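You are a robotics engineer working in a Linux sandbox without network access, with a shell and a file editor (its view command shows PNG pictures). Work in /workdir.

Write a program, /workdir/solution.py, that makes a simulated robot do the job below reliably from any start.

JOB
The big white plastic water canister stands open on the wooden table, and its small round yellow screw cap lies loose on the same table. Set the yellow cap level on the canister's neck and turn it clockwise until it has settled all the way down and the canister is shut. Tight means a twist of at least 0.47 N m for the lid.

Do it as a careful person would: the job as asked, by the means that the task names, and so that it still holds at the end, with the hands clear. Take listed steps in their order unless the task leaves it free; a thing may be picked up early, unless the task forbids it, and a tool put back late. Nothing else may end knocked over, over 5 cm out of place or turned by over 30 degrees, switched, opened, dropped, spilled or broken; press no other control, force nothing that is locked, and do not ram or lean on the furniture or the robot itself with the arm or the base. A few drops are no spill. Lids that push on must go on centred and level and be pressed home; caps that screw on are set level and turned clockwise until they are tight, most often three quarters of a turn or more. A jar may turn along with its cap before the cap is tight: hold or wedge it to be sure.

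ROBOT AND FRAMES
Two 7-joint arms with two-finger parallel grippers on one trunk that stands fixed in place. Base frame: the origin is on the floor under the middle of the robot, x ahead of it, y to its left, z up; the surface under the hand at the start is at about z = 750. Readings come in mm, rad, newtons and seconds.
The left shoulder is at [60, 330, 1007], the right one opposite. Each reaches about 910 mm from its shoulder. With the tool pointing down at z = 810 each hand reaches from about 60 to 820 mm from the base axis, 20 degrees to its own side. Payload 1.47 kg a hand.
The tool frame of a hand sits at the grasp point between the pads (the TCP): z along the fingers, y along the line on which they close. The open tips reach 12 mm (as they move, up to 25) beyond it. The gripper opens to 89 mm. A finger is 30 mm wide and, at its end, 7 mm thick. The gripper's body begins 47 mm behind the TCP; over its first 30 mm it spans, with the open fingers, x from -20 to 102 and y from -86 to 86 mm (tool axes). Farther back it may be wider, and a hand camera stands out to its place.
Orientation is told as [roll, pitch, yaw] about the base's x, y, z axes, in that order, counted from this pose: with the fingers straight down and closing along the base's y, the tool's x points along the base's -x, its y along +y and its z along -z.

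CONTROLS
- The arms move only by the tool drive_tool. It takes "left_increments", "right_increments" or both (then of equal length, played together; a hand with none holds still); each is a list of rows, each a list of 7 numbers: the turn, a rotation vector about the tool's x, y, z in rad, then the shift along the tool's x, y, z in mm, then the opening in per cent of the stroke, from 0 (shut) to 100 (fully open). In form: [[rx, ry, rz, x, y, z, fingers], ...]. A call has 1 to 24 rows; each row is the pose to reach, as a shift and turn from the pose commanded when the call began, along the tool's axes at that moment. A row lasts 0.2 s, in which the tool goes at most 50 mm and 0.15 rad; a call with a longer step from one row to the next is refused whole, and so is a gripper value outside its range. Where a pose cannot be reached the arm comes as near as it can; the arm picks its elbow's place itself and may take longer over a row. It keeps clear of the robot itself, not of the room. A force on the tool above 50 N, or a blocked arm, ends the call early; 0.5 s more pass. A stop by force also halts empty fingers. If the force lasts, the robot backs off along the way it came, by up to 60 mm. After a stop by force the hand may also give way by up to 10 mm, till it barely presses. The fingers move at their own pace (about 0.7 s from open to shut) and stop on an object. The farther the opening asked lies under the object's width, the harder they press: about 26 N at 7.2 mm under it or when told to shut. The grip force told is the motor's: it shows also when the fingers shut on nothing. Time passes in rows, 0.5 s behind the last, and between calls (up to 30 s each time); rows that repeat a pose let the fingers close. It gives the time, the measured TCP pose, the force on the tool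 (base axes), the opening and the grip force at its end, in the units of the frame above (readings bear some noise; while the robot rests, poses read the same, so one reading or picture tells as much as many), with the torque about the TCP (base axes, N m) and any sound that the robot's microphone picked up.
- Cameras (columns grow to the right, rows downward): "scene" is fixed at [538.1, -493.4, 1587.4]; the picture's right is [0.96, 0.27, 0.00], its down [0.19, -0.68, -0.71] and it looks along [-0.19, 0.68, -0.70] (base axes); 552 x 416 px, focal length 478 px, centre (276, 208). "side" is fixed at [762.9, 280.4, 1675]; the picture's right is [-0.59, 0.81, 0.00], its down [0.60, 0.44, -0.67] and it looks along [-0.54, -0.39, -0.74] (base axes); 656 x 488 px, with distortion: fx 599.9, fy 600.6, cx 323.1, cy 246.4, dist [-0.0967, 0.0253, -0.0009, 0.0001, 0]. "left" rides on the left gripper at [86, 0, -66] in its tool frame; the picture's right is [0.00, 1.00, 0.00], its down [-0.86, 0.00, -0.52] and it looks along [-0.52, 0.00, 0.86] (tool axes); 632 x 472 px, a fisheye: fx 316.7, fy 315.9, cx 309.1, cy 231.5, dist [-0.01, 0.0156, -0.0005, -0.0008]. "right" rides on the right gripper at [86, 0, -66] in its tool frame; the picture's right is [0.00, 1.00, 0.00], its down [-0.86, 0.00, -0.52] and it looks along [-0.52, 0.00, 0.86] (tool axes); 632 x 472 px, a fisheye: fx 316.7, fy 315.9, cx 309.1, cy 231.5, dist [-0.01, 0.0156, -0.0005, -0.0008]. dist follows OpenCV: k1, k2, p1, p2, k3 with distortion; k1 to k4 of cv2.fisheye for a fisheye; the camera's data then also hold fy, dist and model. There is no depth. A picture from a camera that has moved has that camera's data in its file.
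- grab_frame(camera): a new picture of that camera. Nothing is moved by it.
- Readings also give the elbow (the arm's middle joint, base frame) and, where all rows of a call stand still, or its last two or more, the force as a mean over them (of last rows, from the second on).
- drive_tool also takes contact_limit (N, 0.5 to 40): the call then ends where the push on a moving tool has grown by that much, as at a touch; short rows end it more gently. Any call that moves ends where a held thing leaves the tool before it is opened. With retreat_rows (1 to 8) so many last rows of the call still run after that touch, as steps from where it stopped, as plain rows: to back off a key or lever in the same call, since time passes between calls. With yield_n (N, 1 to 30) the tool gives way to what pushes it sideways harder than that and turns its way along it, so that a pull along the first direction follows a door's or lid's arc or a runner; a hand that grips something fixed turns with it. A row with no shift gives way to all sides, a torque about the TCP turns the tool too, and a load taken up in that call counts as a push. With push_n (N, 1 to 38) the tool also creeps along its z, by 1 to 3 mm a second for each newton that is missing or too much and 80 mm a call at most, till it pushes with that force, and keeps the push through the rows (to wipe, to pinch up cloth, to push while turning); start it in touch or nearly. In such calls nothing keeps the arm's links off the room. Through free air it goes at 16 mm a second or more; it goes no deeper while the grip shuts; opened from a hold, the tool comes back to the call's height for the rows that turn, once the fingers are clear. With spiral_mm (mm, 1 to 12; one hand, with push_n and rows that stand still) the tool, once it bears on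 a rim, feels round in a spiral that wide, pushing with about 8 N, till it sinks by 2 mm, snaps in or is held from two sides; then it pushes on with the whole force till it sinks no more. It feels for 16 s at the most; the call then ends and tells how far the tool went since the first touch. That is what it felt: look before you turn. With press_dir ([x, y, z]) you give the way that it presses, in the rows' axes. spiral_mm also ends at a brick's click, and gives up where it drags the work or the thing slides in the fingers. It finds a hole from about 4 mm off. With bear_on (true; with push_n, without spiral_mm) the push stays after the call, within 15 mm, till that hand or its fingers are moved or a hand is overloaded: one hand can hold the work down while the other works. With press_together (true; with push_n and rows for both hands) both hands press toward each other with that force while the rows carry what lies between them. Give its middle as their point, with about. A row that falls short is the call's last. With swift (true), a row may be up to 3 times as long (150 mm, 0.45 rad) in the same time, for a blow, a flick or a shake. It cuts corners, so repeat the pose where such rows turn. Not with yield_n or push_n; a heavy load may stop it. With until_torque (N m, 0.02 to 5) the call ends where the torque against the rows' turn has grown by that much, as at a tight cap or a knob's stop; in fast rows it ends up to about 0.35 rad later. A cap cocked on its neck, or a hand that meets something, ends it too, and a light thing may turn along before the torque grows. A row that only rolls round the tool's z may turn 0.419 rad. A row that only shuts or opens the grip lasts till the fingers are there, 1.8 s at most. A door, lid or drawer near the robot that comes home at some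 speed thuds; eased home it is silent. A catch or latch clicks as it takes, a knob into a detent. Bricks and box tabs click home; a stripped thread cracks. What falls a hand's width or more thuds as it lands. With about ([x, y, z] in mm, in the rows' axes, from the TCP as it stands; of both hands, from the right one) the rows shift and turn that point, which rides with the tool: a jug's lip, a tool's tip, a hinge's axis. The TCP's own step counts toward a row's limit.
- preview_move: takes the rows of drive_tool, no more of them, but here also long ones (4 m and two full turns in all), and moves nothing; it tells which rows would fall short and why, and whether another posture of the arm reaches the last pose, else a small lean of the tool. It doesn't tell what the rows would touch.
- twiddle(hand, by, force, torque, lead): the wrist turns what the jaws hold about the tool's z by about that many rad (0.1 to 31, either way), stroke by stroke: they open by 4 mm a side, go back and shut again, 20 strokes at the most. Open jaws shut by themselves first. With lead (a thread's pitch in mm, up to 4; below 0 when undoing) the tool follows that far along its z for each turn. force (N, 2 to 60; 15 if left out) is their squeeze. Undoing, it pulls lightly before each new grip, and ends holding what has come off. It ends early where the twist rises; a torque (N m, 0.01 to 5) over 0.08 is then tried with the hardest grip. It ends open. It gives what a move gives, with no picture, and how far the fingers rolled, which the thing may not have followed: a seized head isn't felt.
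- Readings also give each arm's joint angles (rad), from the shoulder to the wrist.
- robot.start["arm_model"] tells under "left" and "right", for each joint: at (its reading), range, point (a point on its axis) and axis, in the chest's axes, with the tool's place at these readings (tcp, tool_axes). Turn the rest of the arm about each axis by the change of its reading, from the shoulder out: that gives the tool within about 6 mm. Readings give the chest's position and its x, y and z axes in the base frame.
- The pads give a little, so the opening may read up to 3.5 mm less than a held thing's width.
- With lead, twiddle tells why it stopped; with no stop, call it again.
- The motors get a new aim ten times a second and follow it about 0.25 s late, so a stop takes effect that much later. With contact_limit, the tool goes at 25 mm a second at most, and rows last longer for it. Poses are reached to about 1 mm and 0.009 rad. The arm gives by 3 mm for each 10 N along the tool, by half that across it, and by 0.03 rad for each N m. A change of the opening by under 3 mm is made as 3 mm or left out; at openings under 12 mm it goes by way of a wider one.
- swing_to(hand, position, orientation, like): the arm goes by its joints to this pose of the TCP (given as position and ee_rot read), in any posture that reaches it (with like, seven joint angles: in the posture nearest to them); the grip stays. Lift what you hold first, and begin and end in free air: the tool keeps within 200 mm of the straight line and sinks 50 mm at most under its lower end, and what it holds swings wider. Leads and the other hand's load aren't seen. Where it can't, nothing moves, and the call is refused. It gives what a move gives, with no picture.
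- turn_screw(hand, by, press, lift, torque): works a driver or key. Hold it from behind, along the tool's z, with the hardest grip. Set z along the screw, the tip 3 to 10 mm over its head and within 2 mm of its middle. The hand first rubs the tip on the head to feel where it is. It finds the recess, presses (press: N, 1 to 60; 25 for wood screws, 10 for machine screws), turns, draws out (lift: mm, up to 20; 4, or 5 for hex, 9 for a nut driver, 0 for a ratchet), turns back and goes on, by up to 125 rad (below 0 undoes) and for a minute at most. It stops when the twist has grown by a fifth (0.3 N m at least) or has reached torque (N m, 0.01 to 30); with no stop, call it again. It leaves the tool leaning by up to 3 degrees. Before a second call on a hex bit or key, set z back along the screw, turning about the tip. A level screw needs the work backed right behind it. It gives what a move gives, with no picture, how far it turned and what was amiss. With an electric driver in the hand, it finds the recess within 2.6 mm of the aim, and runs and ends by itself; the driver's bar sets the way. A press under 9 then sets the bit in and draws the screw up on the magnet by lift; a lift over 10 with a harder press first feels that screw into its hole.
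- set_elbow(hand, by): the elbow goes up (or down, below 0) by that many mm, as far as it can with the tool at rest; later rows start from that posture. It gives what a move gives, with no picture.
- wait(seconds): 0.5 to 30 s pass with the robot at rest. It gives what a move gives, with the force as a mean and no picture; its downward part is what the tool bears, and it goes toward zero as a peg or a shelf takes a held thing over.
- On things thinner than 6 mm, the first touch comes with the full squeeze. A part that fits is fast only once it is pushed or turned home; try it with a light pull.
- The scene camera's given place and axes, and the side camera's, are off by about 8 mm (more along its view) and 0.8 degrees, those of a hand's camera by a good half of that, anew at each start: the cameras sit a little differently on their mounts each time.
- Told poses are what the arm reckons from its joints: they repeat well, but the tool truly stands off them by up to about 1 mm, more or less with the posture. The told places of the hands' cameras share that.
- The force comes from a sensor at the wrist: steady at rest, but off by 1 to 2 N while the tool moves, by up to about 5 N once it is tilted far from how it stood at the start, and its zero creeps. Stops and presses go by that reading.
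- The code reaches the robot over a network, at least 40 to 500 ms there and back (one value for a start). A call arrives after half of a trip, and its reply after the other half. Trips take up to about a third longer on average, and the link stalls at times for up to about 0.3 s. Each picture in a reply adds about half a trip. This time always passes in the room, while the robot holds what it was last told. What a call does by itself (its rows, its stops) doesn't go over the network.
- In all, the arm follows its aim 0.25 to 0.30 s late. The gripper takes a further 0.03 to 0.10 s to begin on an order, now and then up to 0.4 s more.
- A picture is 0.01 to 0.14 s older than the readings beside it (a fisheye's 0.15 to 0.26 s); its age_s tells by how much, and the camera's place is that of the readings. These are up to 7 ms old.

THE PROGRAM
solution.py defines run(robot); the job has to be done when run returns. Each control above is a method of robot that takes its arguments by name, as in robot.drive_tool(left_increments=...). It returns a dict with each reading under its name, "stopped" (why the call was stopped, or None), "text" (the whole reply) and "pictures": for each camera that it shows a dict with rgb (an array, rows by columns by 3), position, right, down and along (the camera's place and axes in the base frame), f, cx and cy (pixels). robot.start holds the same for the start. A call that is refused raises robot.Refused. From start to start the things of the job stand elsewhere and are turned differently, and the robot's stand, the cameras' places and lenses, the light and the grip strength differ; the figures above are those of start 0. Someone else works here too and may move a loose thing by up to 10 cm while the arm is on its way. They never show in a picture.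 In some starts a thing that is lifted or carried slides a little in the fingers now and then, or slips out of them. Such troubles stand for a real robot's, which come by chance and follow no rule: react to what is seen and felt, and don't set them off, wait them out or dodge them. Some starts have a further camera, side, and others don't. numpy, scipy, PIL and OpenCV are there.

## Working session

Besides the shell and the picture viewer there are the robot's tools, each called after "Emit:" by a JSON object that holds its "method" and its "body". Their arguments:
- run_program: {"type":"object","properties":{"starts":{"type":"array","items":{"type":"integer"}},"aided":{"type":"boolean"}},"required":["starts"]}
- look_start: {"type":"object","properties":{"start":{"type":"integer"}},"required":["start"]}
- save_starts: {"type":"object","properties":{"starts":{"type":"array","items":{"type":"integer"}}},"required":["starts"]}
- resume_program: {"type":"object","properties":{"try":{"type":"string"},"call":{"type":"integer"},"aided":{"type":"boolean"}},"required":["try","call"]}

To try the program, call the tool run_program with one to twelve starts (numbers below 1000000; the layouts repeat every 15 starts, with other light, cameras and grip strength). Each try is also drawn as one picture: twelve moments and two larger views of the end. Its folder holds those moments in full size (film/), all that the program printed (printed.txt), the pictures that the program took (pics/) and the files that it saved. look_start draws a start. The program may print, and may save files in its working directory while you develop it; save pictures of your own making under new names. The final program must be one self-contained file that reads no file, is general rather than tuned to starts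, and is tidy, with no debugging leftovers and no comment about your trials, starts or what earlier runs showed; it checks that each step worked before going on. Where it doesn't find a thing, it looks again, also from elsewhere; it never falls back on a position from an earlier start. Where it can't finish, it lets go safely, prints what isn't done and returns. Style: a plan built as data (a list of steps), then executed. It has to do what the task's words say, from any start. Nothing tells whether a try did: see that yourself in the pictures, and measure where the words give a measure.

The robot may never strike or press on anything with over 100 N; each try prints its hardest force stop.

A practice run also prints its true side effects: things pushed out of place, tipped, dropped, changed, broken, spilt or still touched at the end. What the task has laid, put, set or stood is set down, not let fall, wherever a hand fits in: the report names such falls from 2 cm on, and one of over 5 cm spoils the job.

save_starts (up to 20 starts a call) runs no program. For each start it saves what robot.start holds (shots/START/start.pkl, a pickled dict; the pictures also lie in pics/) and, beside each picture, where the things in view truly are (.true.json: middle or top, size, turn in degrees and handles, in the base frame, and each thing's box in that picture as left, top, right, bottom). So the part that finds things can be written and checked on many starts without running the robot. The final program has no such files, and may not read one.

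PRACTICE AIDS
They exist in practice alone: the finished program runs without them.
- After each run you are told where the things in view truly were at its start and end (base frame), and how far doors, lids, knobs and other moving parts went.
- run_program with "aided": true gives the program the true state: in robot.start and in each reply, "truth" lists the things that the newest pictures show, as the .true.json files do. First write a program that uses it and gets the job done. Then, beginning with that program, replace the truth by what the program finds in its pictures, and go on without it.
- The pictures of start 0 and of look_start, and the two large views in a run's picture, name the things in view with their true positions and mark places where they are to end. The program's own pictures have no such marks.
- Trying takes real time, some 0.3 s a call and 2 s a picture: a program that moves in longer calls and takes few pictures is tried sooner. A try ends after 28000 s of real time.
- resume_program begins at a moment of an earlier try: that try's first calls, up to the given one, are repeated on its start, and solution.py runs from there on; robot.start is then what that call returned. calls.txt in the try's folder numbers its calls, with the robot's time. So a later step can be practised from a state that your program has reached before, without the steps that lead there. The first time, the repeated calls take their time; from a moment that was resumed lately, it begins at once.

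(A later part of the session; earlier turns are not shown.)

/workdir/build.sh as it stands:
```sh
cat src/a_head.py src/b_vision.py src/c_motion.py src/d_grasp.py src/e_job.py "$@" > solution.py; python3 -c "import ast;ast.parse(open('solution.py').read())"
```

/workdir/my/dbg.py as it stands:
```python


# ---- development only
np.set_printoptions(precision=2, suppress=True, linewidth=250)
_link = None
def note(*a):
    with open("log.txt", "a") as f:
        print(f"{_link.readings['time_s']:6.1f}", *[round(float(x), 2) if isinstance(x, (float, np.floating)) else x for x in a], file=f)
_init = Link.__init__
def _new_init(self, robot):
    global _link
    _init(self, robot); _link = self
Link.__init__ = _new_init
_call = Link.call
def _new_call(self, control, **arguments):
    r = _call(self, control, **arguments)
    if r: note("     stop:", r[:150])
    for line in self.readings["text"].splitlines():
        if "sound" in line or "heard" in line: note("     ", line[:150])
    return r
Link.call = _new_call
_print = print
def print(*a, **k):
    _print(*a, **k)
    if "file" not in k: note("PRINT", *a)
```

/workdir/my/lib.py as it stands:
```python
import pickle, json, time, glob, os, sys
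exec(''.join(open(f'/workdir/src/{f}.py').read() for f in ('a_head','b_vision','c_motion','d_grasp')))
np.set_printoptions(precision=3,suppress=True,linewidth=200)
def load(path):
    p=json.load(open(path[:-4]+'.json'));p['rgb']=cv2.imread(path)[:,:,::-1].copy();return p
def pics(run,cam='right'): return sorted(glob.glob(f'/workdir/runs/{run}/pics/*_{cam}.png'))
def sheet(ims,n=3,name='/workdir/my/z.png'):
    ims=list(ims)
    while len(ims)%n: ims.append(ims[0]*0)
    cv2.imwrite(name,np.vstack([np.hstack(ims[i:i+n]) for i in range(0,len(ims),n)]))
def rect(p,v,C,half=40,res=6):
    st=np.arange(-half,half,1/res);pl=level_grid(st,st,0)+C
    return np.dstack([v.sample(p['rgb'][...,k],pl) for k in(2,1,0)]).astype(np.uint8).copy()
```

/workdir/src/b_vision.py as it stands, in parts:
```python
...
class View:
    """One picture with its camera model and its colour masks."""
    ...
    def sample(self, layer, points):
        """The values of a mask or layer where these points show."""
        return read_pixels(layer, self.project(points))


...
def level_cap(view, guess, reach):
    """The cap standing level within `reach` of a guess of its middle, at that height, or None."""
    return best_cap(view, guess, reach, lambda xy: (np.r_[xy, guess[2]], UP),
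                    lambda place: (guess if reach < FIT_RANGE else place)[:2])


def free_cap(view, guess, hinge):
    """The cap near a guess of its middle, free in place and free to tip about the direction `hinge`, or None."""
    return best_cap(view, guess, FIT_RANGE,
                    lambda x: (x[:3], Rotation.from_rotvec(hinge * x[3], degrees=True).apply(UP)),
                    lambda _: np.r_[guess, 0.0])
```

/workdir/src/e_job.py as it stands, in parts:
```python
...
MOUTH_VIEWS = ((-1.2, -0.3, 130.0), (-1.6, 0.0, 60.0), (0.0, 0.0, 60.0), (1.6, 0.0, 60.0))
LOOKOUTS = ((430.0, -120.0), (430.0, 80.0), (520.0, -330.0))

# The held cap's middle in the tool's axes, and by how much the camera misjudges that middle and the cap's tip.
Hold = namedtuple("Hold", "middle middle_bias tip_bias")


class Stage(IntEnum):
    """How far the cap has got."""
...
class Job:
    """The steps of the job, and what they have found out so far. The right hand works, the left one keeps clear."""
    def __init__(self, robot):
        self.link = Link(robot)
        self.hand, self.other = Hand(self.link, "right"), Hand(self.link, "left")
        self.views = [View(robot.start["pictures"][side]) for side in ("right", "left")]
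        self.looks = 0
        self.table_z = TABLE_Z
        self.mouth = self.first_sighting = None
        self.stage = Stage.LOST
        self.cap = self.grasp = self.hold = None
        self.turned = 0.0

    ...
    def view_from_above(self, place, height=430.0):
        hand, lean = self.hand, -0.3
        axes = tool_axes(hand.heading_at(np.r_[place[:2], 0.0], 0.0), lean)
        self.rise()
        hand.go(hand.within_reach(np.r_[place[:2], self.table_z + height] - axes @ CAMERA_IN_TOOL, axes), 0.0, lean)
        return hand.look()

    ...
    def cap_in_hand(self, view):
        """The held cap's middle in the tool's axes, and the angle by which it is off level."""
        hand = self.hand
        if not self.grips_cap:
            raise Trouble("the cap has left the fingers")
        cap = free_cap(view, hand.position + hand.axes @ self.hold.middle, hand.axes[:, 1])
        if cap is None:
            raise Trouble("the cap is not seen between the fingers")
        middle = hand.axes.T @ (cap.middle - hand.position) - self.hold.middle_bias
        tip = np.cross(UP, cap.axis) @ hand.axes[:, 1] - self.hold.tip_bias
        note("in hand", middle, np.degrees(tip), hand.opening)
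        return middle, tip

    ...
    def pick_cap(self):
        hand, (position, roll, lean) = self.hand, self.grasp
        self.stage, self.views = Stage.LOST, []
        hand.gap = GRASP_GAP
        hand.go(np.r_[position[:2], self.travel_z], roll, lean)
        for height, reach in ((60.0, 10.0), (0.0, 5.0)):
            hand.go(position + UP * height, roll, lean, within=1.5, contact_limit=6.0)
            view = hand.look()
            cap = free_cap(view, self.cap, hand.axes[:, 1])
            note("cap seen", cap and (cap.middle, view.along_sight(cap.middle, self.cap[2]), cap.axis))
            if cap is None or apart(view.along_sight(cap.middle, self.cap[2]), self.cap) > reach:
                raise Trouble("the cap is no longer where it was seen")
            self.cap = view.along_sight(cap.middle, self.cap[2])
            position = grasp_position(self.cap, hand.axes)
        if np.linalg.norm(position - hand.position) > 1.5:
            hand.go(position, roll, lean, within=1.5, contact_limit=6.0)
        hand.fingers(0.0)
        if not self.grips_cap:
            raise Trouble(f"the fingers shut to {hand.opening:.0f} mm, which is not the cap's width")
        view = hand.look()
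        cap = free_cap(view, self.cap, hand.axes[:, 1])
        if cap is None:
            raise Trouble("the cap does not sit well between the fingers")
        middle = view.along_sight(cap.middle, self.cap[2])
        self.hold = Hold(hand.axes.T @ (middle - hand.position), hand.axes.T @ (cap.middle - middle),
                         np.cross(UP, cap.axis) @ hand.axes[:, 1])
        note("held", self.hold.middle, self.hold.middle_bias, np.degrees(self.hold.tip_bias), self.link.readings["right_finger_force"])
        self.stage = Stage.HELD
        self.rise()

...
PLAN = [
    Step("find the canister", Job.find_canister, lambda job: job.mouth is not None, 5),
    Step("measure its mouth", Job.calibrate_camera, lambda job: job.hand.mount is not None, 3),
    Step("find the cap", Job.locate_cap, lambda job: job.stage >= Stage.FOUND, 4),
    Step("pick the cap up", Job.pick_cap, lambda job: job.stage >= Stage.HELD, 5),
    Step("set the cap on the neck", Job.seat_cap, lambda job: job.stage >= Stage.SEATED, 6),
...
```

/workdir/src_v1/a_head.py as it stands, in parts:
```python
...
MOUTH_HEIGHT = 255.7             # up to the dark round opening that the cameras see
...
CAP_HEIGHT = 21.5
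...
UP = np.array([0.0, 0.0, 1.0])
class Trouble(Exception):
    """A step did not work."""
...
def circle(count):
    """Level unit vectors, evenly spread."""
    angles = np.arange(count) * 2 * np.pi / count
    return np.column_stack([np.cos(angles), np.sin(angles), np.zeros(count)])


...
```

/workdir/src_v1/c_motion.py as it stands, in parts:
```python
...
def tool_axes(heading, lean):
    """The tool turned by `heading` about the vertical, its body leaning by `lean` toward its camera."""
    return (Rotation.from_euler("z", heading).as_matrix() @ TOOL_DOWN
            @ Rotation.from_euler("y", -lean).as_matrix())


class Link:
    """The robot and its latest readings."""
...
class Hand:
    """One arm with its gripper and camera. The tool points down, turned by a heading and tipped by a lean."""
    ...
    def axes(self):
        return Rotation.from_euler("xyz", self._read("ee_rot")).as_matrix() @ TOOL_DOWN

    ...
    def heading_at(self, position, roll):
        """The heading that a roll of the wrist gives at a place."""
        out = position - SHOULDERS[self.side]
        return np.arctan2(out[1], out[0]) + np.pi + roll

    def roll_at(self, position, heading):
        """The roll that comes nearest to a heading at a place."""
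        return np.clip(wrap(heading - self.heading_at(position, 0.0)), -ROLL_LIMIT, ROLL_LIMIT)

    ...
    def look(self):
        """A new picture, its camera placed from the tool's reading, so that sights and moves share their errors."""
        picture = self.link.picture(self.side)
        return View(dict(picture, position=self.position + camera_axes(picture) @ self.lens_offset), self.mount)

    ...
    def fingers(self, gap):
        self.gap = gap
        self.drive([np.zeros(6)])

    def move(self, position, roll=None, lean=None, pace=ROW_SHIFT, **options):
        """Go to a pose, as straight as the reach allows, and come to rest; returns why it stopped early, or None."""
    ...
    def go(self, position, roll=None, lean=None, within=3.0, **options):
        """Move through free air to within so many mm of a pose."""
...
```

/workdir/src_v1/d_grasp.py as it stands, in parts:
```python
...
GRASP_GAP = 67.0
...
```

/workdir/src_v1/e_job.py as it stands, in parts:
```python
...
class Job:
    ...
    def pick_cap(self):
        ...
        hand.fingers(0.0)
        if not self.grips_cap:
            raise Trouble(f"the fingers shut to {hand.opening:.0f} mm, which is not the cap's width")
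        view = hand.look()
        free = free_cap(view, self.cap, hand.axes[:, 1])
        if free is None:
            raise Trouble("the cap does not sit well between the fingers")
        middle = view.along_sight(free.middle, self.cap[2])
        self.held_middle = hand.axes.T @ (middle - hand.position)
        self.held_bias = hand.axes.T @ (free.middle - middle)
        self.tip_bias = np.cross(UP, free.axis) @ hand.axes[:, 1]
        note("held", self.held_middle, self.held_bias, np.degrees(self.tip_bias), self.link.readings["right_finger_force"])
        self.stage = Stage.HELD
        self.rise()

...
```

```bash
cd /workdir && sed -i 's/if "sound" in line or "heard" in line/if "sound" in line or "heard" in line or "first touch" in line/' my/dbg.py && cat > my/anom.py <<'E'
import sys,glob,re,numpy as np
for d in sorted(glob.glob(f'/workdir/runs/{sys.argv[1]}_start*'),key=lambda s:int(s.split('start')[1])):
    out=[];last=None;t0=0
    for l in open(d+'/log.txt'):
        n=[float(x) for x in re.findall(r'-?\d+\.\d*',l.replace('float64',''))]
        if 'overhead' in l:
            if len(n)<7: out.append('overhead None')
            elif abs((n[4]-460+25)%50-25)>5 or abs((n[5]+170+25)%50-25)>5: out.append(f'cap@{n[4]:.0f},{n[5]:.0f}')
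        elif 'PRINT' in l and 'tight.' not in l: out.append(f'{n[0]:.0f}s '+re.sub(r'the right hand was stopped: |stopped in | \(right hand\)|; the commanded.*','',l.split('PRINT')[1].strip())[:110])
        elif 'heard' in l: out.append(l.split()[-1])
        elif 'in hand' in l:
            s=f'hand({n[1]:.0f},{n[3]:.0f},{n[4]:.0f}deg)'
            if (abs(n[3]-17)>3 or abs(n[1])>4 or abs(n[4])>4) and (last is None or abs(n[3]-last)>2): out.append(s); last=n[3]
        elif 'first touch' in l: out.append(f'spiral{n[1:]} {n[0]-t0:.0f}s')
        elif 'depth' in l: t0=n[0]
        elif 'twists' in l: out.append(f'tw {n[-2]}/{n[-1]}x{len(n)-2}')
        elif 'stroke' in l: turned=n[1]
        elif ' mouth [' in l and not l.strip().endswith('5'): out.append('views'+l.strip()[-1])
        elif 'far view' in l and 'None' in l: out.append('far None')
        elif 'grasp' in l and n[-1]>0: out.append(f'lean{n[-1]}')
    print(d.split('start')[1],'; '.join(out))
E
python3 my/anom.py 025; sh build.sh my/dbg.py
```

```text
72 tw 0.66/0.66x6
73 lean0.17; tw 0.63/0.68x5
74 tw 0.63/0.66x6
75 tw 0.65/0.68x6
76 hand(1,13,-1deg); tw 0.66/0.7x6
77 tw 0.62/0.71x6
78 hand(1,9,0deg); tw 0.62/0.64x6
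79 tw 0.62/0.64x6
80 lean0.35; hand(2,22,-2deg); tw 0.67/0.72x6
81 tw 0.65/0.7x6
82 tw 0.61/0.7x5
83 hand(2,8,1deg); tw 0.67/0.69x6
```

Emit:
{"method": "run_program", "body": {"starts": [84,85,86,87,88,89,90,91,92,93,94,95]}}

```text
start 84: the program ran to its end; ended at 107 s after 53 calls; force stops 0; side effects: none; picture: runs/026_start84/film.png
truly, at the start (base frame, mm): deionised water jug middle [562.0, 38.0, 884.0], turned -81.0 degrees
truly, at the end (base frame, mm): deionised water jug middle [562.0, 38.0, 884.0], turned -82.0 degrees
The cap is on the canister and tight.

start 85: the program ran to its end; ended at 103 s after 57 calls; force stops 0; side effects: none; picture: runs/026_start85/film.png
truly, at the start (base frame, mm): deionised water jug middle [464.0, 33.0, 884.0], turned 76.0 degrees
truly, at the end (base frame, mm): deionised water jug middle [464.0, 33.0, 884.0], turned 76.0 degrees; lid middle [464.0, 33.0, 1011.0], turned 71.0 degrees
The cap is on the canister and tight.

start 86: the program ran to its end; ended at 100 s after 52 calls; force stops 0; side effects: none; picture: runs/026_start86/film.png
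truly, at the start (base frame, mm): deionised water jug middle [506.0, 68.0, 884.0], turned -91.0 degrees
truly, at the end (base frame, mm): deionised water jug middle [506.0, 68.0, 884.0], turned -91.0 degrees; lid middle [506.0, 68.0, 1011.0], turned 74.0 degrees
The cap is on the canister and tight.

start 87: the program ran to its end; ended at 105 s after 55 calls; force stops 0; side effects: none; picture: runs/026_start87/film.png
truly, at the start (base frame, mm): deionised water jug middle [455.0, 36.0, 884.0], turned -37.0 degrees
truly, at the end (base frame, mm): deionised water jug middle [455.0, 36.0, 884.0], turned -37.0 degrees; lid middle [455.0, 36.0, 1011.0], turned 83.0 degrees
The cap is on the canister and tight.

start 88: the program ran to its end; ended at 110 s after 59 calls; force stops 0; side effects: none; picture: runs/026_start88/film.png
truly, at the start (base frame, mm): deionised water jug middle [474.0, 42.0, 884.0], turned 95.0 degrees
truly, at the end (base frame, mm): deionised water jug middle [474.0, 42.0, 884.0], turned 95.0 degrees; lid middle [474.0, 42.0, 1011.0], turned -105.0 degrees
The cap is on the canister and tight.

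start 89: the program ran to its end; ended at 105 s after 57 calls; force stops 0; side effects: none; picture: runs/026_start89/film.png
truly, at the start (base frame, mm): deionised water jug middle [497.0, 108.0, 884.0], turned -58.0 degrees
truly, at the end (base frame, mm): deionised water jug middle [497.0, 108.0, 884.0], turned -58.0 degrees; lid middle [497.0, 108.0, 1011.0], turned 100.0 degrees
The cap is on the canister and tight.

start 90: the program ran to its end; ended at 117 s after 57 calls; force stops 0; side effects: none; picture: runs/026_start90/film.png
truly, at the start (base frame, mm): deionised water jug middle [493.0, 84.0, 884.0], turned 61.0 degrees
truly, at the end (base frame, mm): deionised water jug middle [493.0, 84.0, 884.0], turned 61.0 degrees; lid middle [493.0, 84.0, 1011.0], turned 124.0 degrees
The cap is on the canister and tight.

start 91: the program ran to its end; ended at 114 s after 57 calls; force stops 0; side effects: none; picture: runs/026_start91/film.png
truly, at the start (base frame, mm): deionised water jug middle [498.0, 49.0, 884.0], turned -94.0 degrees
truly, at the end (base frame, mm): deionised water jug middle [498.0, 49.0, 884.0], turned -94.0 degrees; lid middle [498.0, 49.0, 1011.0], turned 65.0 degrees
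The cap is on the canister and tight.

start 92: the program ran to its end; ended at 105 s after 58 calls; force stops 0; side effects: none; picture: runs/026_start92/film.png
truly, at the start (base frame, mm): deionised water jug middle [514.0, 57.0, 884.0], turned -106.0 degrees
truly, at the end (base frame, mm): deionised water jug middle [514.0, 57.0, 884.0], turned -106.0 degrees; lid middle [514.0, 57.0, 1011.0], turned 97.0 degrees
The cap is on the canister and tight.

start 93: the program ran to its end; ended at 101 s after 55 calls; force stops 0; side effects: none; picture: runs/026_start93/film.png
truly, at the start (base frame, mm): deionised water jug middle [496.0, 87.0, 884.0], turned 34.0 degrees
truly, at the end (base frame, mm): deionised water jug middle [496.0, 87.0, 884.0], turned 34.0 degrees; lid middle [496.0, 87.0, 1011.0], turned 100.0 degrees
The cap is on the canister and tight.

start 94: the program ran to its end; ended at 100 s after 56 calls; force stops 0; side effects: none; picture: runs/026_start94/film.png
truly, at the start (base frame, mm): deionised water jug middle [510.0, 83.0, 884.0], turned 16.0 degrees
truly, at the end (base frame, mm): deionised water jug middle [510.0, 83.0, 884.0], turned 16.0 degrees; lid middle [510.0, 83.0, 1011.0], turned 100.0 degrees
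The cap is on the canister and tight.

start 95: the program ran to its end; ended at 106 s after 55 calls; force stops 0; side effects: none; picture: runs/026_start95/film.png
truly, at the start (base frame, mm): deionised water jug middle [456.0, 142.0, 884.0], turned -180.0 degrees
truly, at the end (base frame, mm): deionised water jug middle [456.0, 142.0, 884.0], turned -180.0 degrees; lid middle [456.0, 142.0, 1011.0], turned -75.0 degrees; small spray bottle trigger middle [475.0, -515.0, 930.0], turned to -0.0 degrees (shut 0.0, open 20.0)
truly, parts that move: small spray bottle trigger turns from 0 (shut) to 20 (open) degrees: -0 at the start, -0 to -0 on the way, -0 at the end
The cap is on the canister and tight.
```

```bash
cd /workdir && python3 my/anom.py 026
```

```text
84 tw 0.64/0.68x6
85 spiral[-1.1, 0.1, -15.4] 5s; tw 0.68/0.74x6
86 hand(-0,10,0deg); tw 0.62/0.65x5
87 tw 0.63/0.71x6
88 lean0.17; tw 0.68/0.75x6
89 spiral[-2.5, -0.5, -15.5] 6s; tw 0.63/0.68x6
90 tw 0.64/0.69x6
91 tw 0.67/0.72x6
92 hand(1,3,3deg); spiral[-2.7, -0.8, -15.4] 7s; tw 0.66/0.73x6
93 tw 0.66/0.79x7
94 tw 0.69/0.7x6
95 lean0.35; hand(1,22,0deg); tw 0.67/0.71x6
```

```bash
cd /workdir && cat > my/t22.py <<'E'
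import sys,glob,re,numpy as np
np.set_printoptions(precision=2,suppress=True,linewidth=200)
rows=[]
for d in sorted(glob.glob('/workdir/runs/02[3-9]_start*')):
    L=open(d+'/log.txt').read().replace('float64','').splitlines()
    num=lambda l:[float(x) for x in re.findall(r'-?\d+\.\d*',l)]
    held=[num(l) for l in L if ' held [' in l][-1]
    dep=[num(l) for l in L if ' depth' in l]
    mo=[num(l) for l in L if ' mouth [' in l][-1]
    hov=[num(l) for l in L if 'hover mouth' in l][-1]
    rows.append([int(d.split('start')[1]),held[1],held[4],held[7],mo[3]-1005.7,hov[1],dep[0][3]<10,dep[-1][1],dep[-1][2],dep[-1][3]])
R=np.array(rows)
print('start heldx biasx tipbias mouthdz hoverdx rim finalx finaly depth')
print(R[np.argsort(R[:,2])]);print(R.mean(0),R.std(0))
E
python3 my/t22.py
```

```text
start heldx biasx tipbias mouthdz hoverdx rim finalx finaly depth
[[92.    0.02 -2.55 -1.27 -0.51  0.23  1.    1.65 -0.   15.04]
 [89.    1.1  -2.54 -0.25  0.66 -0.21  1.    1.98 -0.08 14.82]
 [85.    1.13 -2.41  0.4  -0.51 -0.11  1.    1.62 -0.29 15.04]
 [77.    1.46 -2.23 -1.56 -2.09  0.36  1.    1.77  0.22 15.02]
 [63.    0.18 -2.17 -1.72  1.62 -0.09  1.    2.46  0.15 13.55]
 [67.    1.24 -1.82  0.85 -0.29  0.71  1.    1.67 -0.09 15.48]
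 [83.    1.15 -1.78 -0.33 -1.06  0.32  1.    1.2   0.05 15.12]
 [64.    0.09 -1.75  0.06  0.17  0.12  1.    1.08 -0.18 15.09]
 [88.    0.4  -1.71  0.26  0.89  0.02  0.    0.69  0.08 15.58]
 [70.    0.56 -1.67 -0.36  0.21  0.14  0.    0.9  -0.37 15.34]
 [71.    0.17 -1.57 -0.09 -0.05  0.21  1.    0.69 -0.14 15.53]
 [74.    0.46 -1.56 -0.72 -0.31  0.1   1.    1.22  0.16 14.64]
 [76.    0.99 -1.42  0.28 -0.18  0.59  1.    1.26  0.23 15.21]
 [62.    0.61 -1.39  0.43  0.84  0.19  0.    0.69  0.08 15.13]
 [93.    0.05 -1.3   0.53  1.21 -0.26  0.    0.47 -0.16 15.45]
 [79.    0.06 -1.25 -0.27 -0.19  0.08  0.    0.6   0.23 15.26]
 [72.    0.27 -1.24  0.55  1.49  0.08  1.    1.21  0.61 15.02]
 [82.    0.65 -1.23  0.6   2.26  0.83  1.    1.69  0.27 14.76]
 [94.    0.24 -1.19  0.3  -1.    0.2   0.    0.34 -0.16 15.46]
 [87.    0.79 -1.17  0.52  0.45  0.02  0.    0.81  0.27 15.28]
 [80.    1.03 -1.16  1.11  0.6   0.23  0.    0.61  0.14 15.67]
 [78.    0.4  -1.09  0.86 -0.28  0.07  0.    0.48  0.35 15.41]
 [66.   -0.25 -0.96  1.03  0.16 -0.02  0.   -0.05  0.28 15.79]
 [60.    1.   -0.95 -0.14  1.03  0.21  0.    0.57  0.07 15.27]
 [47.    0.23 -0.84 -0.27 -1.31  0.56  0.    0.85  0.13 15.79]
 [95.    0.96 -0.8   0.76 -0.94  0.75  0.   -0.47 -0.56 16.4 ]
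 [61.   -0.99 -0.77  0.71 -0.37  0.18  1.    0.54 -0.22 15.96]
 [73.   -0.43 -0.76 -0.2  -0.82  0.68  1.    0.89  0.28 15.39]
 [68.   -0.   -0.76  1.23  0.7   0.36  0.    0.3  -0.28 15.48]
 [65.    0.1  -0.47  0.43 -1.42  0.83  0.   -0.22  0.17 16.  ]
 [91.   -0.1  -0.34  1.45  0.8   0.08  0.    0.05  0.14 15.9 ]
 [69.   -0.47 -0.29  1.31  1.45  0.11  0.   -0.72  0.09 15.92]
 [81.   -0.84 -0.26  1.91 -0.32  0.34  0.   -0.38  0.07 16.52]
 [86.   -0.5  -0.12  0.92 -0.62  0.52  0.   -0.56  0.03 16.27]
 [75.   -1.05  0.07  1.58  0.38  0.11  0.   -0.23  0.48 16.07]
 [84.    0.33  0.18  0.9   0.09  0.36  0.   -0.53 -0.1  16.55]
 [90.    1.04  0.21  0.73  0.43 -0.22  0.   -0.38 -0.19 15.72]]
[76.68  0.33 -1.16  0.34  0.09  0.23  0.41  0.67  0.05 15.46] [11.38  0.63  0.73  0.81  0.92  0.28  0.49  0.79  0.24  0.57]
```

```bash
cd /workdir && python3 - <<'E'
s=open('src/e_job.py').read()
s=s.replace('''# The held cap's middle in the tool's axes, and by how much the camera misjudges that middle and the cap's tip.
Hold = namedtuple("Hold", "middle middle_bias tip_bias")

''','').replace("(520.0, -330.0))\n\n\n\nclass","(520.0, -330.0))\n\n\nclass")
s=s.replace("self.cap = self.grasp = self.hold = None","self.cap = self.grasp = self.held = None")
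s=s.replace('''        middle = hand.axes.T @ (cap.middle - hand.position) - self.hold.middle_bias
        tip = np.cross(UP, cap.axis) @ hand.axes[:, 1] - self.hold.tip_bias
''','''        middle, tip = hand.axes.T @ (cap.middle - hand.position), np.cross(UP, cap.axis) @ hand.axes[:, 1]
''')
a=s.index('''        view = hand.look()
        cap = free_cap(view, self.cap, hand.axes[:, 1])
        if cap is None:
            raise Trouble("the cap does not sit well''');b=s.index("        self.stage = Stage.HELD")
s=s[:a]+'''        self.held = hand.axes.T @ (self.cap - hand.position)
'''+s[b:]
s=s.replace("self.hold.middle","self.held")
open('src/e_job.py','w').write(s)
E
cat > my/p8.py <<'E'


def run(robot):
    job = Job(robot); hand = job.hand
    print({k: (v if k != 'joints' else [j['range'] for j in v]) for k, v in robot.start["arm_model"]["right"].items() if k == 'joints'})
    for step in PLAN[:3]: step.action(job)
    C = job.cap.copy(); roll = 0.0
    A, B = -0.87, 0.66
    def pose(C, lean, off): return C - tool_axes(hand.heading_at(C, roll), lean) @ off
    def st(t): print(t, hand.position, round(hand.lean, 2), hand.opening, job.link.readings["right_contact_force"], job.link.readings["right_joint angles"], job.link.readings["stopped"])
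    for k, (z0, z1, off) in enumerate(((10.75, 23.0, np.array([-8.0, 0, 20.0])), (23.0, 10.75, np.array([8.0, 0, 18.0])))):
        C[2] = job.table_z + z0
        hand.gap = GRASP_GAP
        hand.go(pose(C, 0, off) + UP * 150, roll, 0.0)
        hand.go(pose(C, A, off) + UP * 60, roll, A); hand.look(); st("above")
        hand.go(pose(C, A, off), roll, A, within=1.5, contact_limit=6.0); hand.look()
        hand.fingers(0.0); st("grip")
        hand.go(hand.position + UP * 50, roll, A)
        C[2] = job.table_z + z1
        hand.go(pose(C, B, off) + UP * 30, roll, B); hand.look(); st("turned")
        hand.move(pose(C, B, off) - UP * 5, roll, B, contact_limit=3.0, pace=3.0); st("down"); print(pose(C, B, off))
        hand.fingers(GRASP_GAP); hand.look()
        hand.go(hand.position + UP * 60, roll, B)
        for r in (0.0, 1.6, -1.6, 2.7):
            hand.go(C + UP * 80, r, 0.0); hand.look()
        hand.go(C + UP * 80, 0.0, 0.0)
        job.view_from_above(C)
E
sh build.sh my/dbg.py my/p8.py
```

```text
(no output)
```

Emit:
{"method": "run_program", "body": {"starts": [6]}}

```text
start 6: the program crashed; ended at 96 s after 47 calls; force stops 0; side effects: none; picture: runs/027_start6/film.png
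truly, at the start (base frame, mm): deionised water jug middle [462.0, 130.0, 884.0], turned -92.0 degrees
truly, at the end (base frame, mm): deionised water jug middle [462.0, 130.0, 884.0], turned -92.0 degrees; lid middle [467.0, -81.0, 774.0], turned -56.0 degrees; microfibre cloth middle [670.0, -147.0, 762.0], its own corners [[602.0, -201.0, 757.0], [682.0, -85.0, 768.0], [786.0, -124.0, 752.0], [646.0, -59.0, 768.0]], 44% lying open; laced sneaker middle [582.0, -293.0, 805.0], turned 6.0 degrees; shoe stacker middle [591.0, -295.0, 824.0], turned -92.0 degrees; horsehair brush middle [748.0, 30.0, 771.0], turned -44.0 degrees; unlaced sneaker middle [681.0, 214.0, 814.0], turned 112.0 degrees; tin lid middle [530.0, -485.0, 767.0], turned -80.0 degrees; polish tin middle [530.0, -485.0, 759.0], turned -80.0 degrees; foam polishing pad middle [625.0, -465.0, 764.0]
{}
above [451.1 -75.3 841.8] -0.87 66.9 [-0.7, 1.0, 0.4] [0.101, 0.288, 0.522, 2.803, 0.159, -0.799, -0.206] None
grip [451.7 -75.5 780.1] -0.87 47.1 [-0.2, 0.7, 0.4] [0.159, 0.595, 0.443, 2.721, 0.141, -1.012, -0.286] None
turned [476.4 -59.7 814.9] 0.67 47.1 [1.6, 0.0, -0.5] [0.805, 0.88, -0.36, 1.246, 0.218, 1.728, -0.147] None
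down [475.8 -59.3 785. ] 0.66 47.1 [1.5, -0.6, 0.0] [0.827, 0.918, -0.382, 1.278, 0.243, 1.66, -0.155] stopped in row 12 (right hand): the force on the tool changed by as much as was asked; the commanded pose now lies on the row's line, as far along as the tool got
[475.97 -59.76 784.89]
above [444.6 -79.2 839.8] -0.87 66.3 [-0.4, 0.9, 0.6] [0.403, 0.255, 0.194, 2.831, 0.059, -0.813, -0.068] None
Traceback (most recent call last):
  File "solution.py", line 909, in run
    hand.go(pose(C, A, off), roll, A, within=1.5, contact_limit=6.0); hand.look()
    ~~~~~~~^^^^^^^^^^^^^^^^^^^^^^^^^^^^^^^^^^^^^^^^^^^^^^^^^^^^^^^^^
  File "solution.py", line 467, in go
    raise Trouble(f"the {self.side} hand was stopped: {stopped}")
<run_path>.Trouble: the right hand was stopped: stopped in row 3 (right hand): the force on the tool changed by as much as was asked; the commanded pose now lies on the row's line, as far along as the tool got
```

```bash
cd /workdir && cat > my/t20.py <<'E'
exec(open('my/lib.py').read())
import sys
n=int(sys.argv[1]);ims=[cv2.imread(f) for f in sys.argv[2:]]
w=min(632,1300//n)
sheet([cv2.resize(i,(w,w*472//632),interpolation=cv2.INTER_AREA) for i in ims],min(n,len(ims)))
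E
python3 my/t20.py 3 $(ls runs/027_start6/pics/*_right.png | tail -9); python3 -c "
import pickle;s=pickle.load(open('shots/0/start.pkl','rb'));m=s['arm_model']['right'];print(type(m));print([j['range'] for j in (m['joints'] if 'joints' in m else m) if isinstance(j,dict)] or m)" | cut -c1-900
```

```text
<class 'dict'>
{'at': [0.64525, -0.17872, 0.07627, 1.20515, 0.01606, 2.11429, -2.41309], 'range': [[-3.05433, 3.05433], [-2.02458, 2.05949], [-3.05433, 3.05433], [-0.05236, 3.15905], [-3.05433, 3.05433], [-1.65806, 3.10669], [-3.05433, 3.05433]], 'point': [[60.0, -330.0, 0.0], [60.0, -330.0, 0.0], [18.4, -361.3, 288.3], [57.1, -327.1, 297.6], [245.1, -157.8, 541.2], [245.1, -157.8, 541.2], [301.8, -107.2, 444.2]], 'axis': [[0.0, 0.0, 1.0], [-0.6014, 0.7989, 0.0], [-0.142, -0.1069, 0.9841], [-0.6595, 0.7515, -0.0135], [0.6386, 0.5697, 0.5174], [-0.6658, 0.7461, 0.0002], [0.0001, 0.0004, -1.0]], 'slides': [False, False, False, False, False, False, False], 'tcp': [301.9, -107.1, 294.4], 'tool_axes': [[-1.0, -0.0001, -0.0001], [-0.0001, 1.0, 0.0004], [0.0001, 0.0004, -1.0]]}
```

View /workdir/my/z.png

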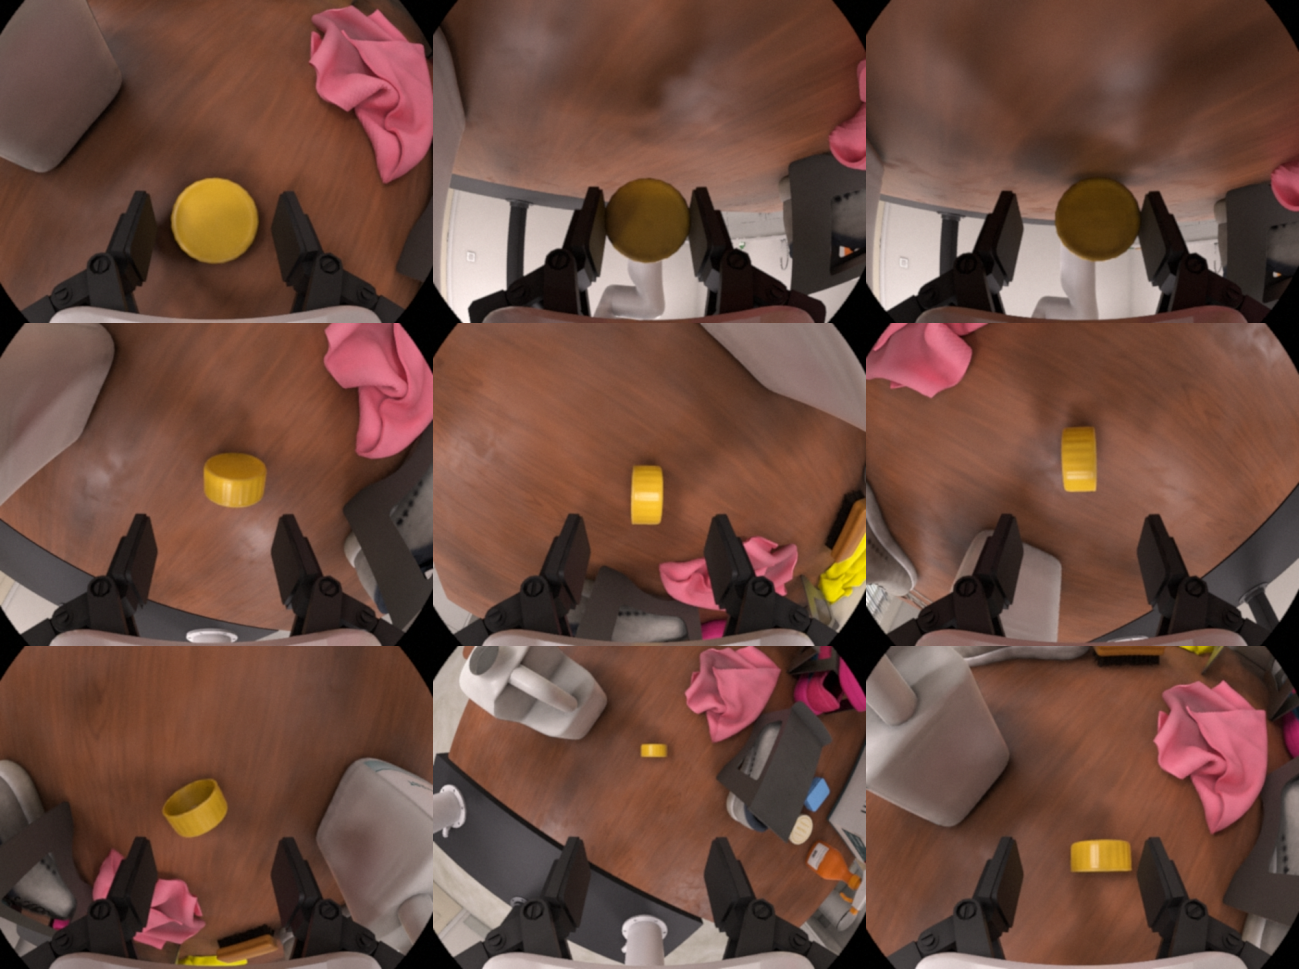

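```bash
cd /workdir && tail -5 runs/027_start6/calls.txt; grep -E "mouth \[" runs/027_start6/log.txt; cat > my/p9.py <<'E'


def run(robot):
    link = Link(robot)
    link.readings["pictures"] = robot.grab_frame(camera="right")["pictures"]
    hand = Hand(link, "right")
    C = np.array([467.0, -81.0, 773.0]); off = np.array([8.0, 0, 18.0])
    roll = hand.roll_at(C, np.radians(-56 + 90 + 180)); print(roll)
    A, B = -0.87, 0.66
    def pose(C, lean, off): return C - tool_axes(hand.heading_at(C, roll), lean) @ off
    hand.gap = GRASP_GAP
    hand.go(pose(C, A, off) + UP * 60, roll, A); hand.look()
    hand.go(pose(C, A, off), roll, A, within=1.5, contact_limit=6.0); hand.look()
    hand.fingers(0.0)
    hand.go(hand.position + UP * 50, roll, A)
    C[2] = 750 + 10.75
    hand.go(pose(C, B, off) + UP * 30, roll, B); hand.look()
    hand.move(pose(C, B, off) - UP * 5, roll, B, contact_limit=3.0, pace=3.0); print(hand.position, pose(C, B, off))
    hand.fingers(GRASP_GAP); hand.look()
    hand.go(hand.position + UP * 60, roll, B)
    for r in (0.0, 1.6, -1.6):
        hand.go(C + UP * 80, r, 0.0); hand.look()
    hand.go(C + UP * 20, -1.6, 0.0); hand.look()
    hand.go(C + UP * 80, 0.0, 0.0)
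    hand.go(C + UP * 330, 0.0, -0.3); hand.look()
E
sh build.sh my/dbg.py my/p9.py
```

```text
43 87.2 s grab_frame
44 89.6 s drive_tool
45 92.6 s drive_tool
46 92.8 s grab_frame
47 95.5 s drive_tool
  24.3 mouth [ 462.28  129.58 1006.7 ] mount [-1.55  1.25  2.95  0.   -0.   -0.  ] 5
```

Emit:
{"method": "resume_program", "body": {"try": "027_start6", "call": 46}}

```text
start 6: the program ran to its end; ended at 136 s after 25 calls; force stops 0; side effects: none; picture: runs/028_start6/film.png
truly, at the start (base frame, mm): deionised water jug middle [462.0, 130.0, 884.0], turned -92.0 degrees
truly, at the end (base frame, mm): deionised water jug middle [462.0, 130.0, 884.0], turned -92.0 degrees; lid middle [468.0, -80.0, 761.0], turned -70.0 degrees; shoe stacker middle [591.0, -295.0, 824.0], turned -92.0 degrees; laced sneaker middle [582.0, -293.0, 805.0], turned 6.0 degrees; microfibre cloth middle [670.0, -147.0, 762.0], its own corners [[602.0, -201.0, 757.0], [682.0, -85.0, 768.0], [786.0, -124.0, 752.0], [646.0, -59.0, 768.0]], 44% lying open; horsehair brush middle [748.0, 30.0, 771.0], turned -44.0 degrees
0.04436577227983429
[471.1 -78.1 781.2] [470.91 -78.36 779.87]
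```

```bash
cd /workdir && python3 my/t20.py 3 $(ls runs/028_start6/pics/*_right.png | tail -9)
```

```text
(no output)
```

View /workdir/my/z.png

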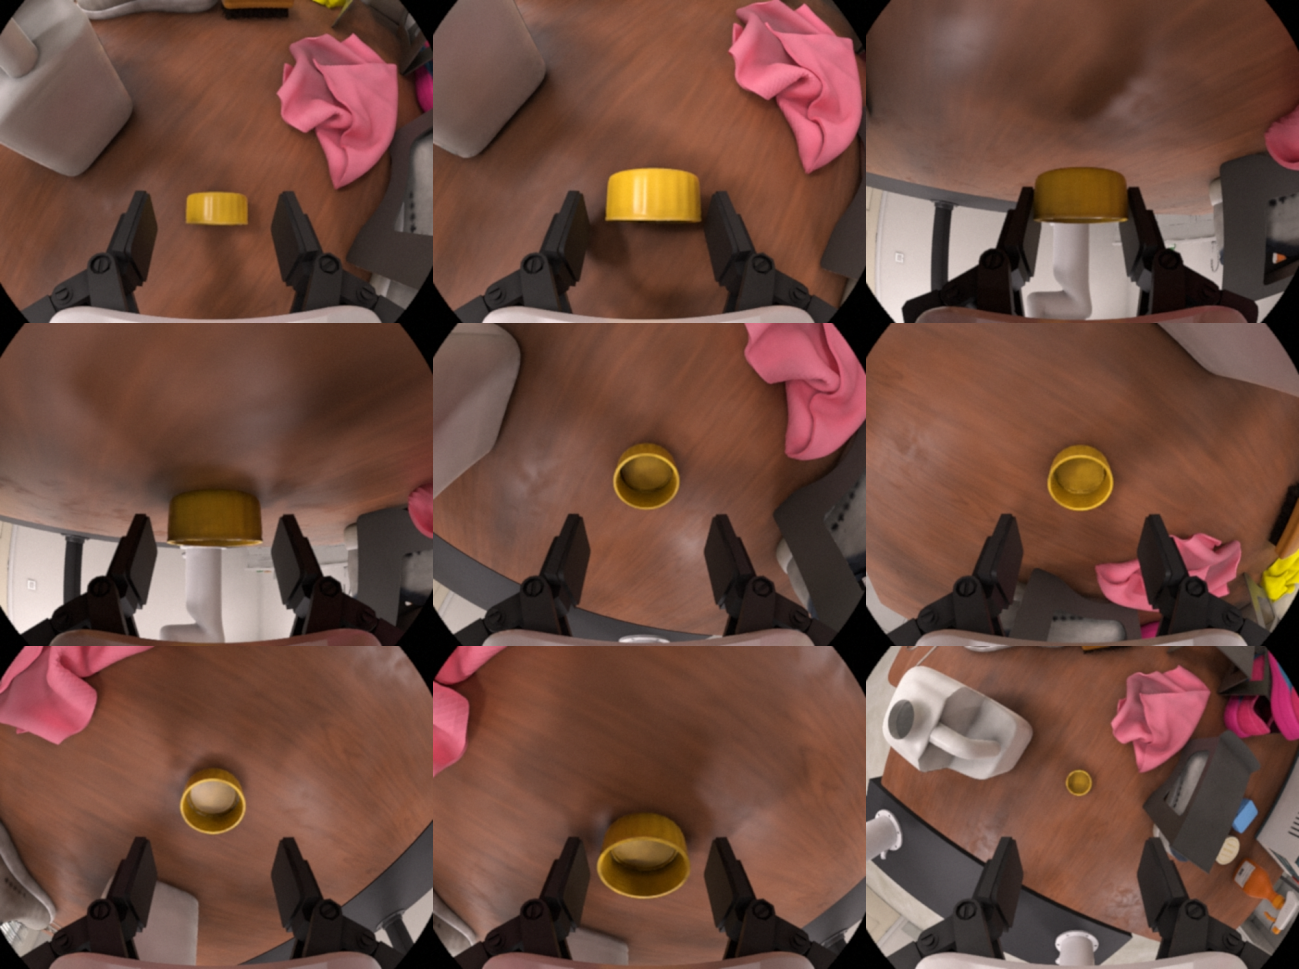

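```bash
cd /workdir && cat > my/t23.py <<'E'
exec(open('my/lib.py').read())
ims=[]
for d in sorted(glob.glob('runs/02[456]_start*')):
    f=sorted(glob.glob(d+'/film/*.png'));a,b=cv2.imread(f[0]),cv2.imread(f[-1])
    df=cv2.absdiff(a,b).max(2);im=(a*0.4).astype(np.uint8);im[df>35]=(0,0,255)
    im=cv2.resize(im,(216,162),interpolation=cv2.INTER_AREA);cv2.putText(im,d[-2:],(2,14),0,0.5,(255,255,255));ims.append(im)
sheet(ims,6)
E
python3 my/t23.py
```

```text
(no output)
```

View /workdir/my/z.png

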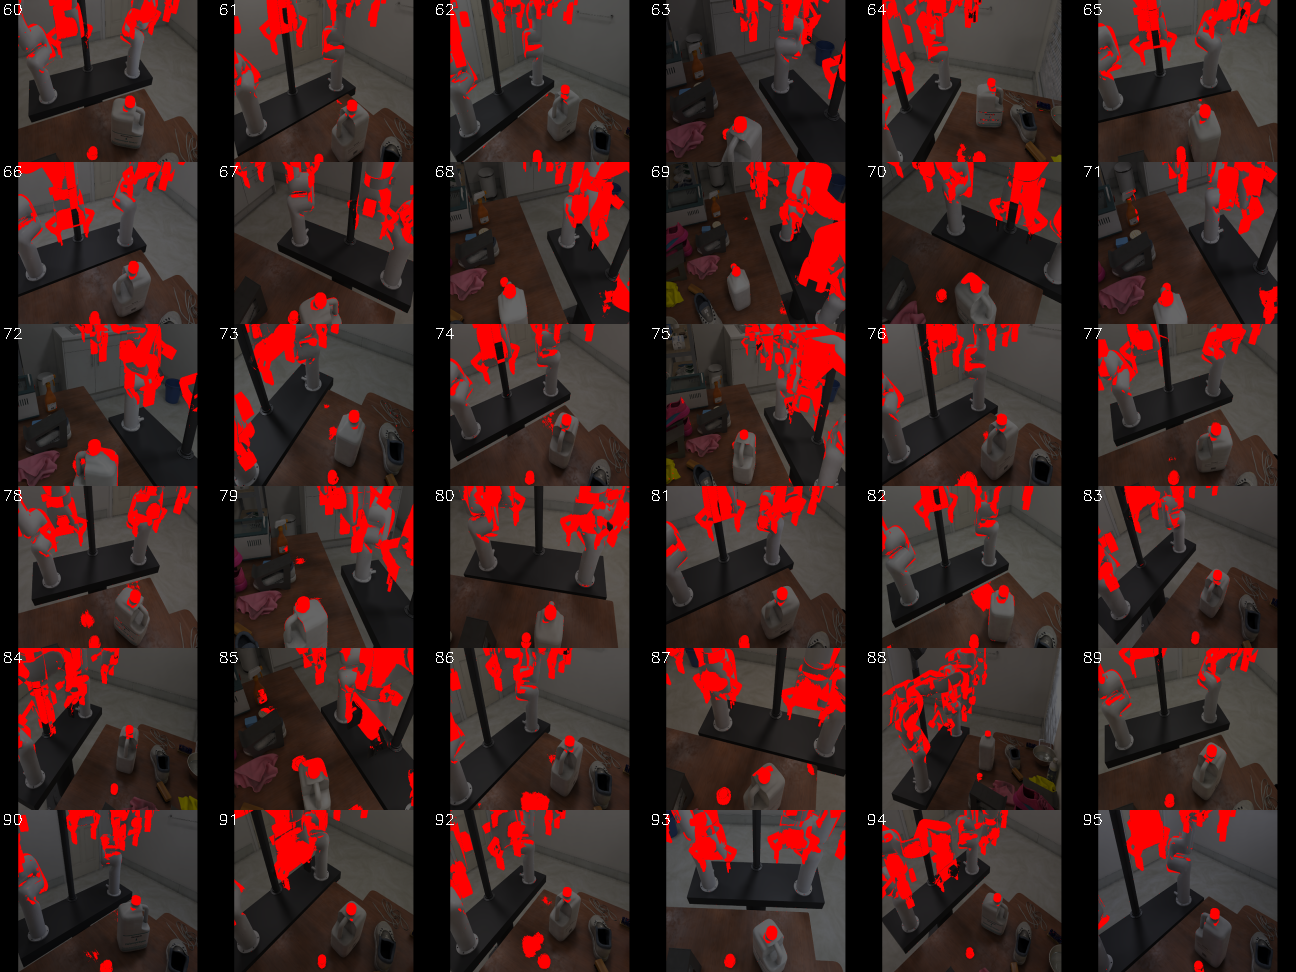

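```bash
cd /workdir && cat > my/t24.py <<'E'
exec(open('my/lib.py').read())
import re
def mount(run):
    l=[l for l in open(f'runs/{run}/log.txt') if ' mouth [' in l][0]
    n=[float(x) for x in re.findall(r'-?\d+\.\d*',l)];return np.array(n[4:10]),n[3]-MOUTH_HEIGHT
def hollow(view,cap):
    facing=cap.axis*np.sign(cap.axis@(view.position-cap.middle))
    ways=Rotation.align_vectors([facing],[UP])[0].apply(circle(24))
    prof=view.sample(view.light,cap.middle+facing*CAP_HEIGHT/2+ways[:,None]*np.arange(14,23.1,0.5)[:,None])
    dip=1-prof[:,:13].min(1)/prof[:,13:].max(1)
    return np.percentile(dip,[10,25,50,75])
if __name__=='__main__':
  up=[]
  for d in sorted(glob.glob('runs/02[456]_start*')):
    run=d[5:];m,tz=mount(run);P=pics(run)
    l=[l for l in open(d+'/log.txt') if 'overhead' in l][0];n=[float(x) for x in re.findall(r'-?\d+\.\d*',l)];C=np.array(n[4:7])
    r=[]
    for f in P[6:9]:
        v=View(load(f),m);c=level_cap(v,C,20) if f==P[6] else free_cap(v,C,v.axes[:,0])
        r.append(hollow(v,c) if c else np.full(4,np.nan))
    up.append(np.concatenate(r))
  up=np.array(up);print('upright max',np.nanmax(up,0),'\nmean',np.nanmean(up,0),np.isnan(up).sum(0))
  m,tz=mount('027_start6');C=np.array([468,-80,761.7])
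  for f in pics('028_start6')[-5:]:
    v=View(load(f),m);c=level_cap(v,C,20) if f==pics('028_start6')[-1] else free_cap(v,C,v.axes[:,0])
    print(c and (c.middle,hollow(v,c)))
E
python3 my/t24.py
```

```text
upright max [0.025 0.036 0.054 0.069 0.044 0.061 0.082 0.144 0.011 0.04  0.079 0.136] 
mean [ 0.004  0.012  0.024  0.036  0.01   0.024  0.045  0.106 -0.014  0.014  0.045  0.092] [0 0 0 0 0 0 0 0 0 0 0 0]
(array([470.336, -78.81 , 765.623]), array([0.35 , 0.535, 0.566, 0.62 ]))
(array([468.314, -79.165, 765.492]), array([0.22 , 0.317, 0.415, 0.445]))
(array([469.794, -81.143, 765.326]), array([-0.002,  0.226,  0.544,  0.598]))
(array([469.985, -80.915, 763.891]), array([0.145, 0.476, 0.538, 0.625]))
(array([469.145, -79.368, 761.7  ]), array([0.181, 0.217, 0.299, 0.372]))
```

```bash
cd /workdir && sh build.sh my/dbg.py && grep -n "bias\|self.hold" solution.py
```

```text
(no output)
```

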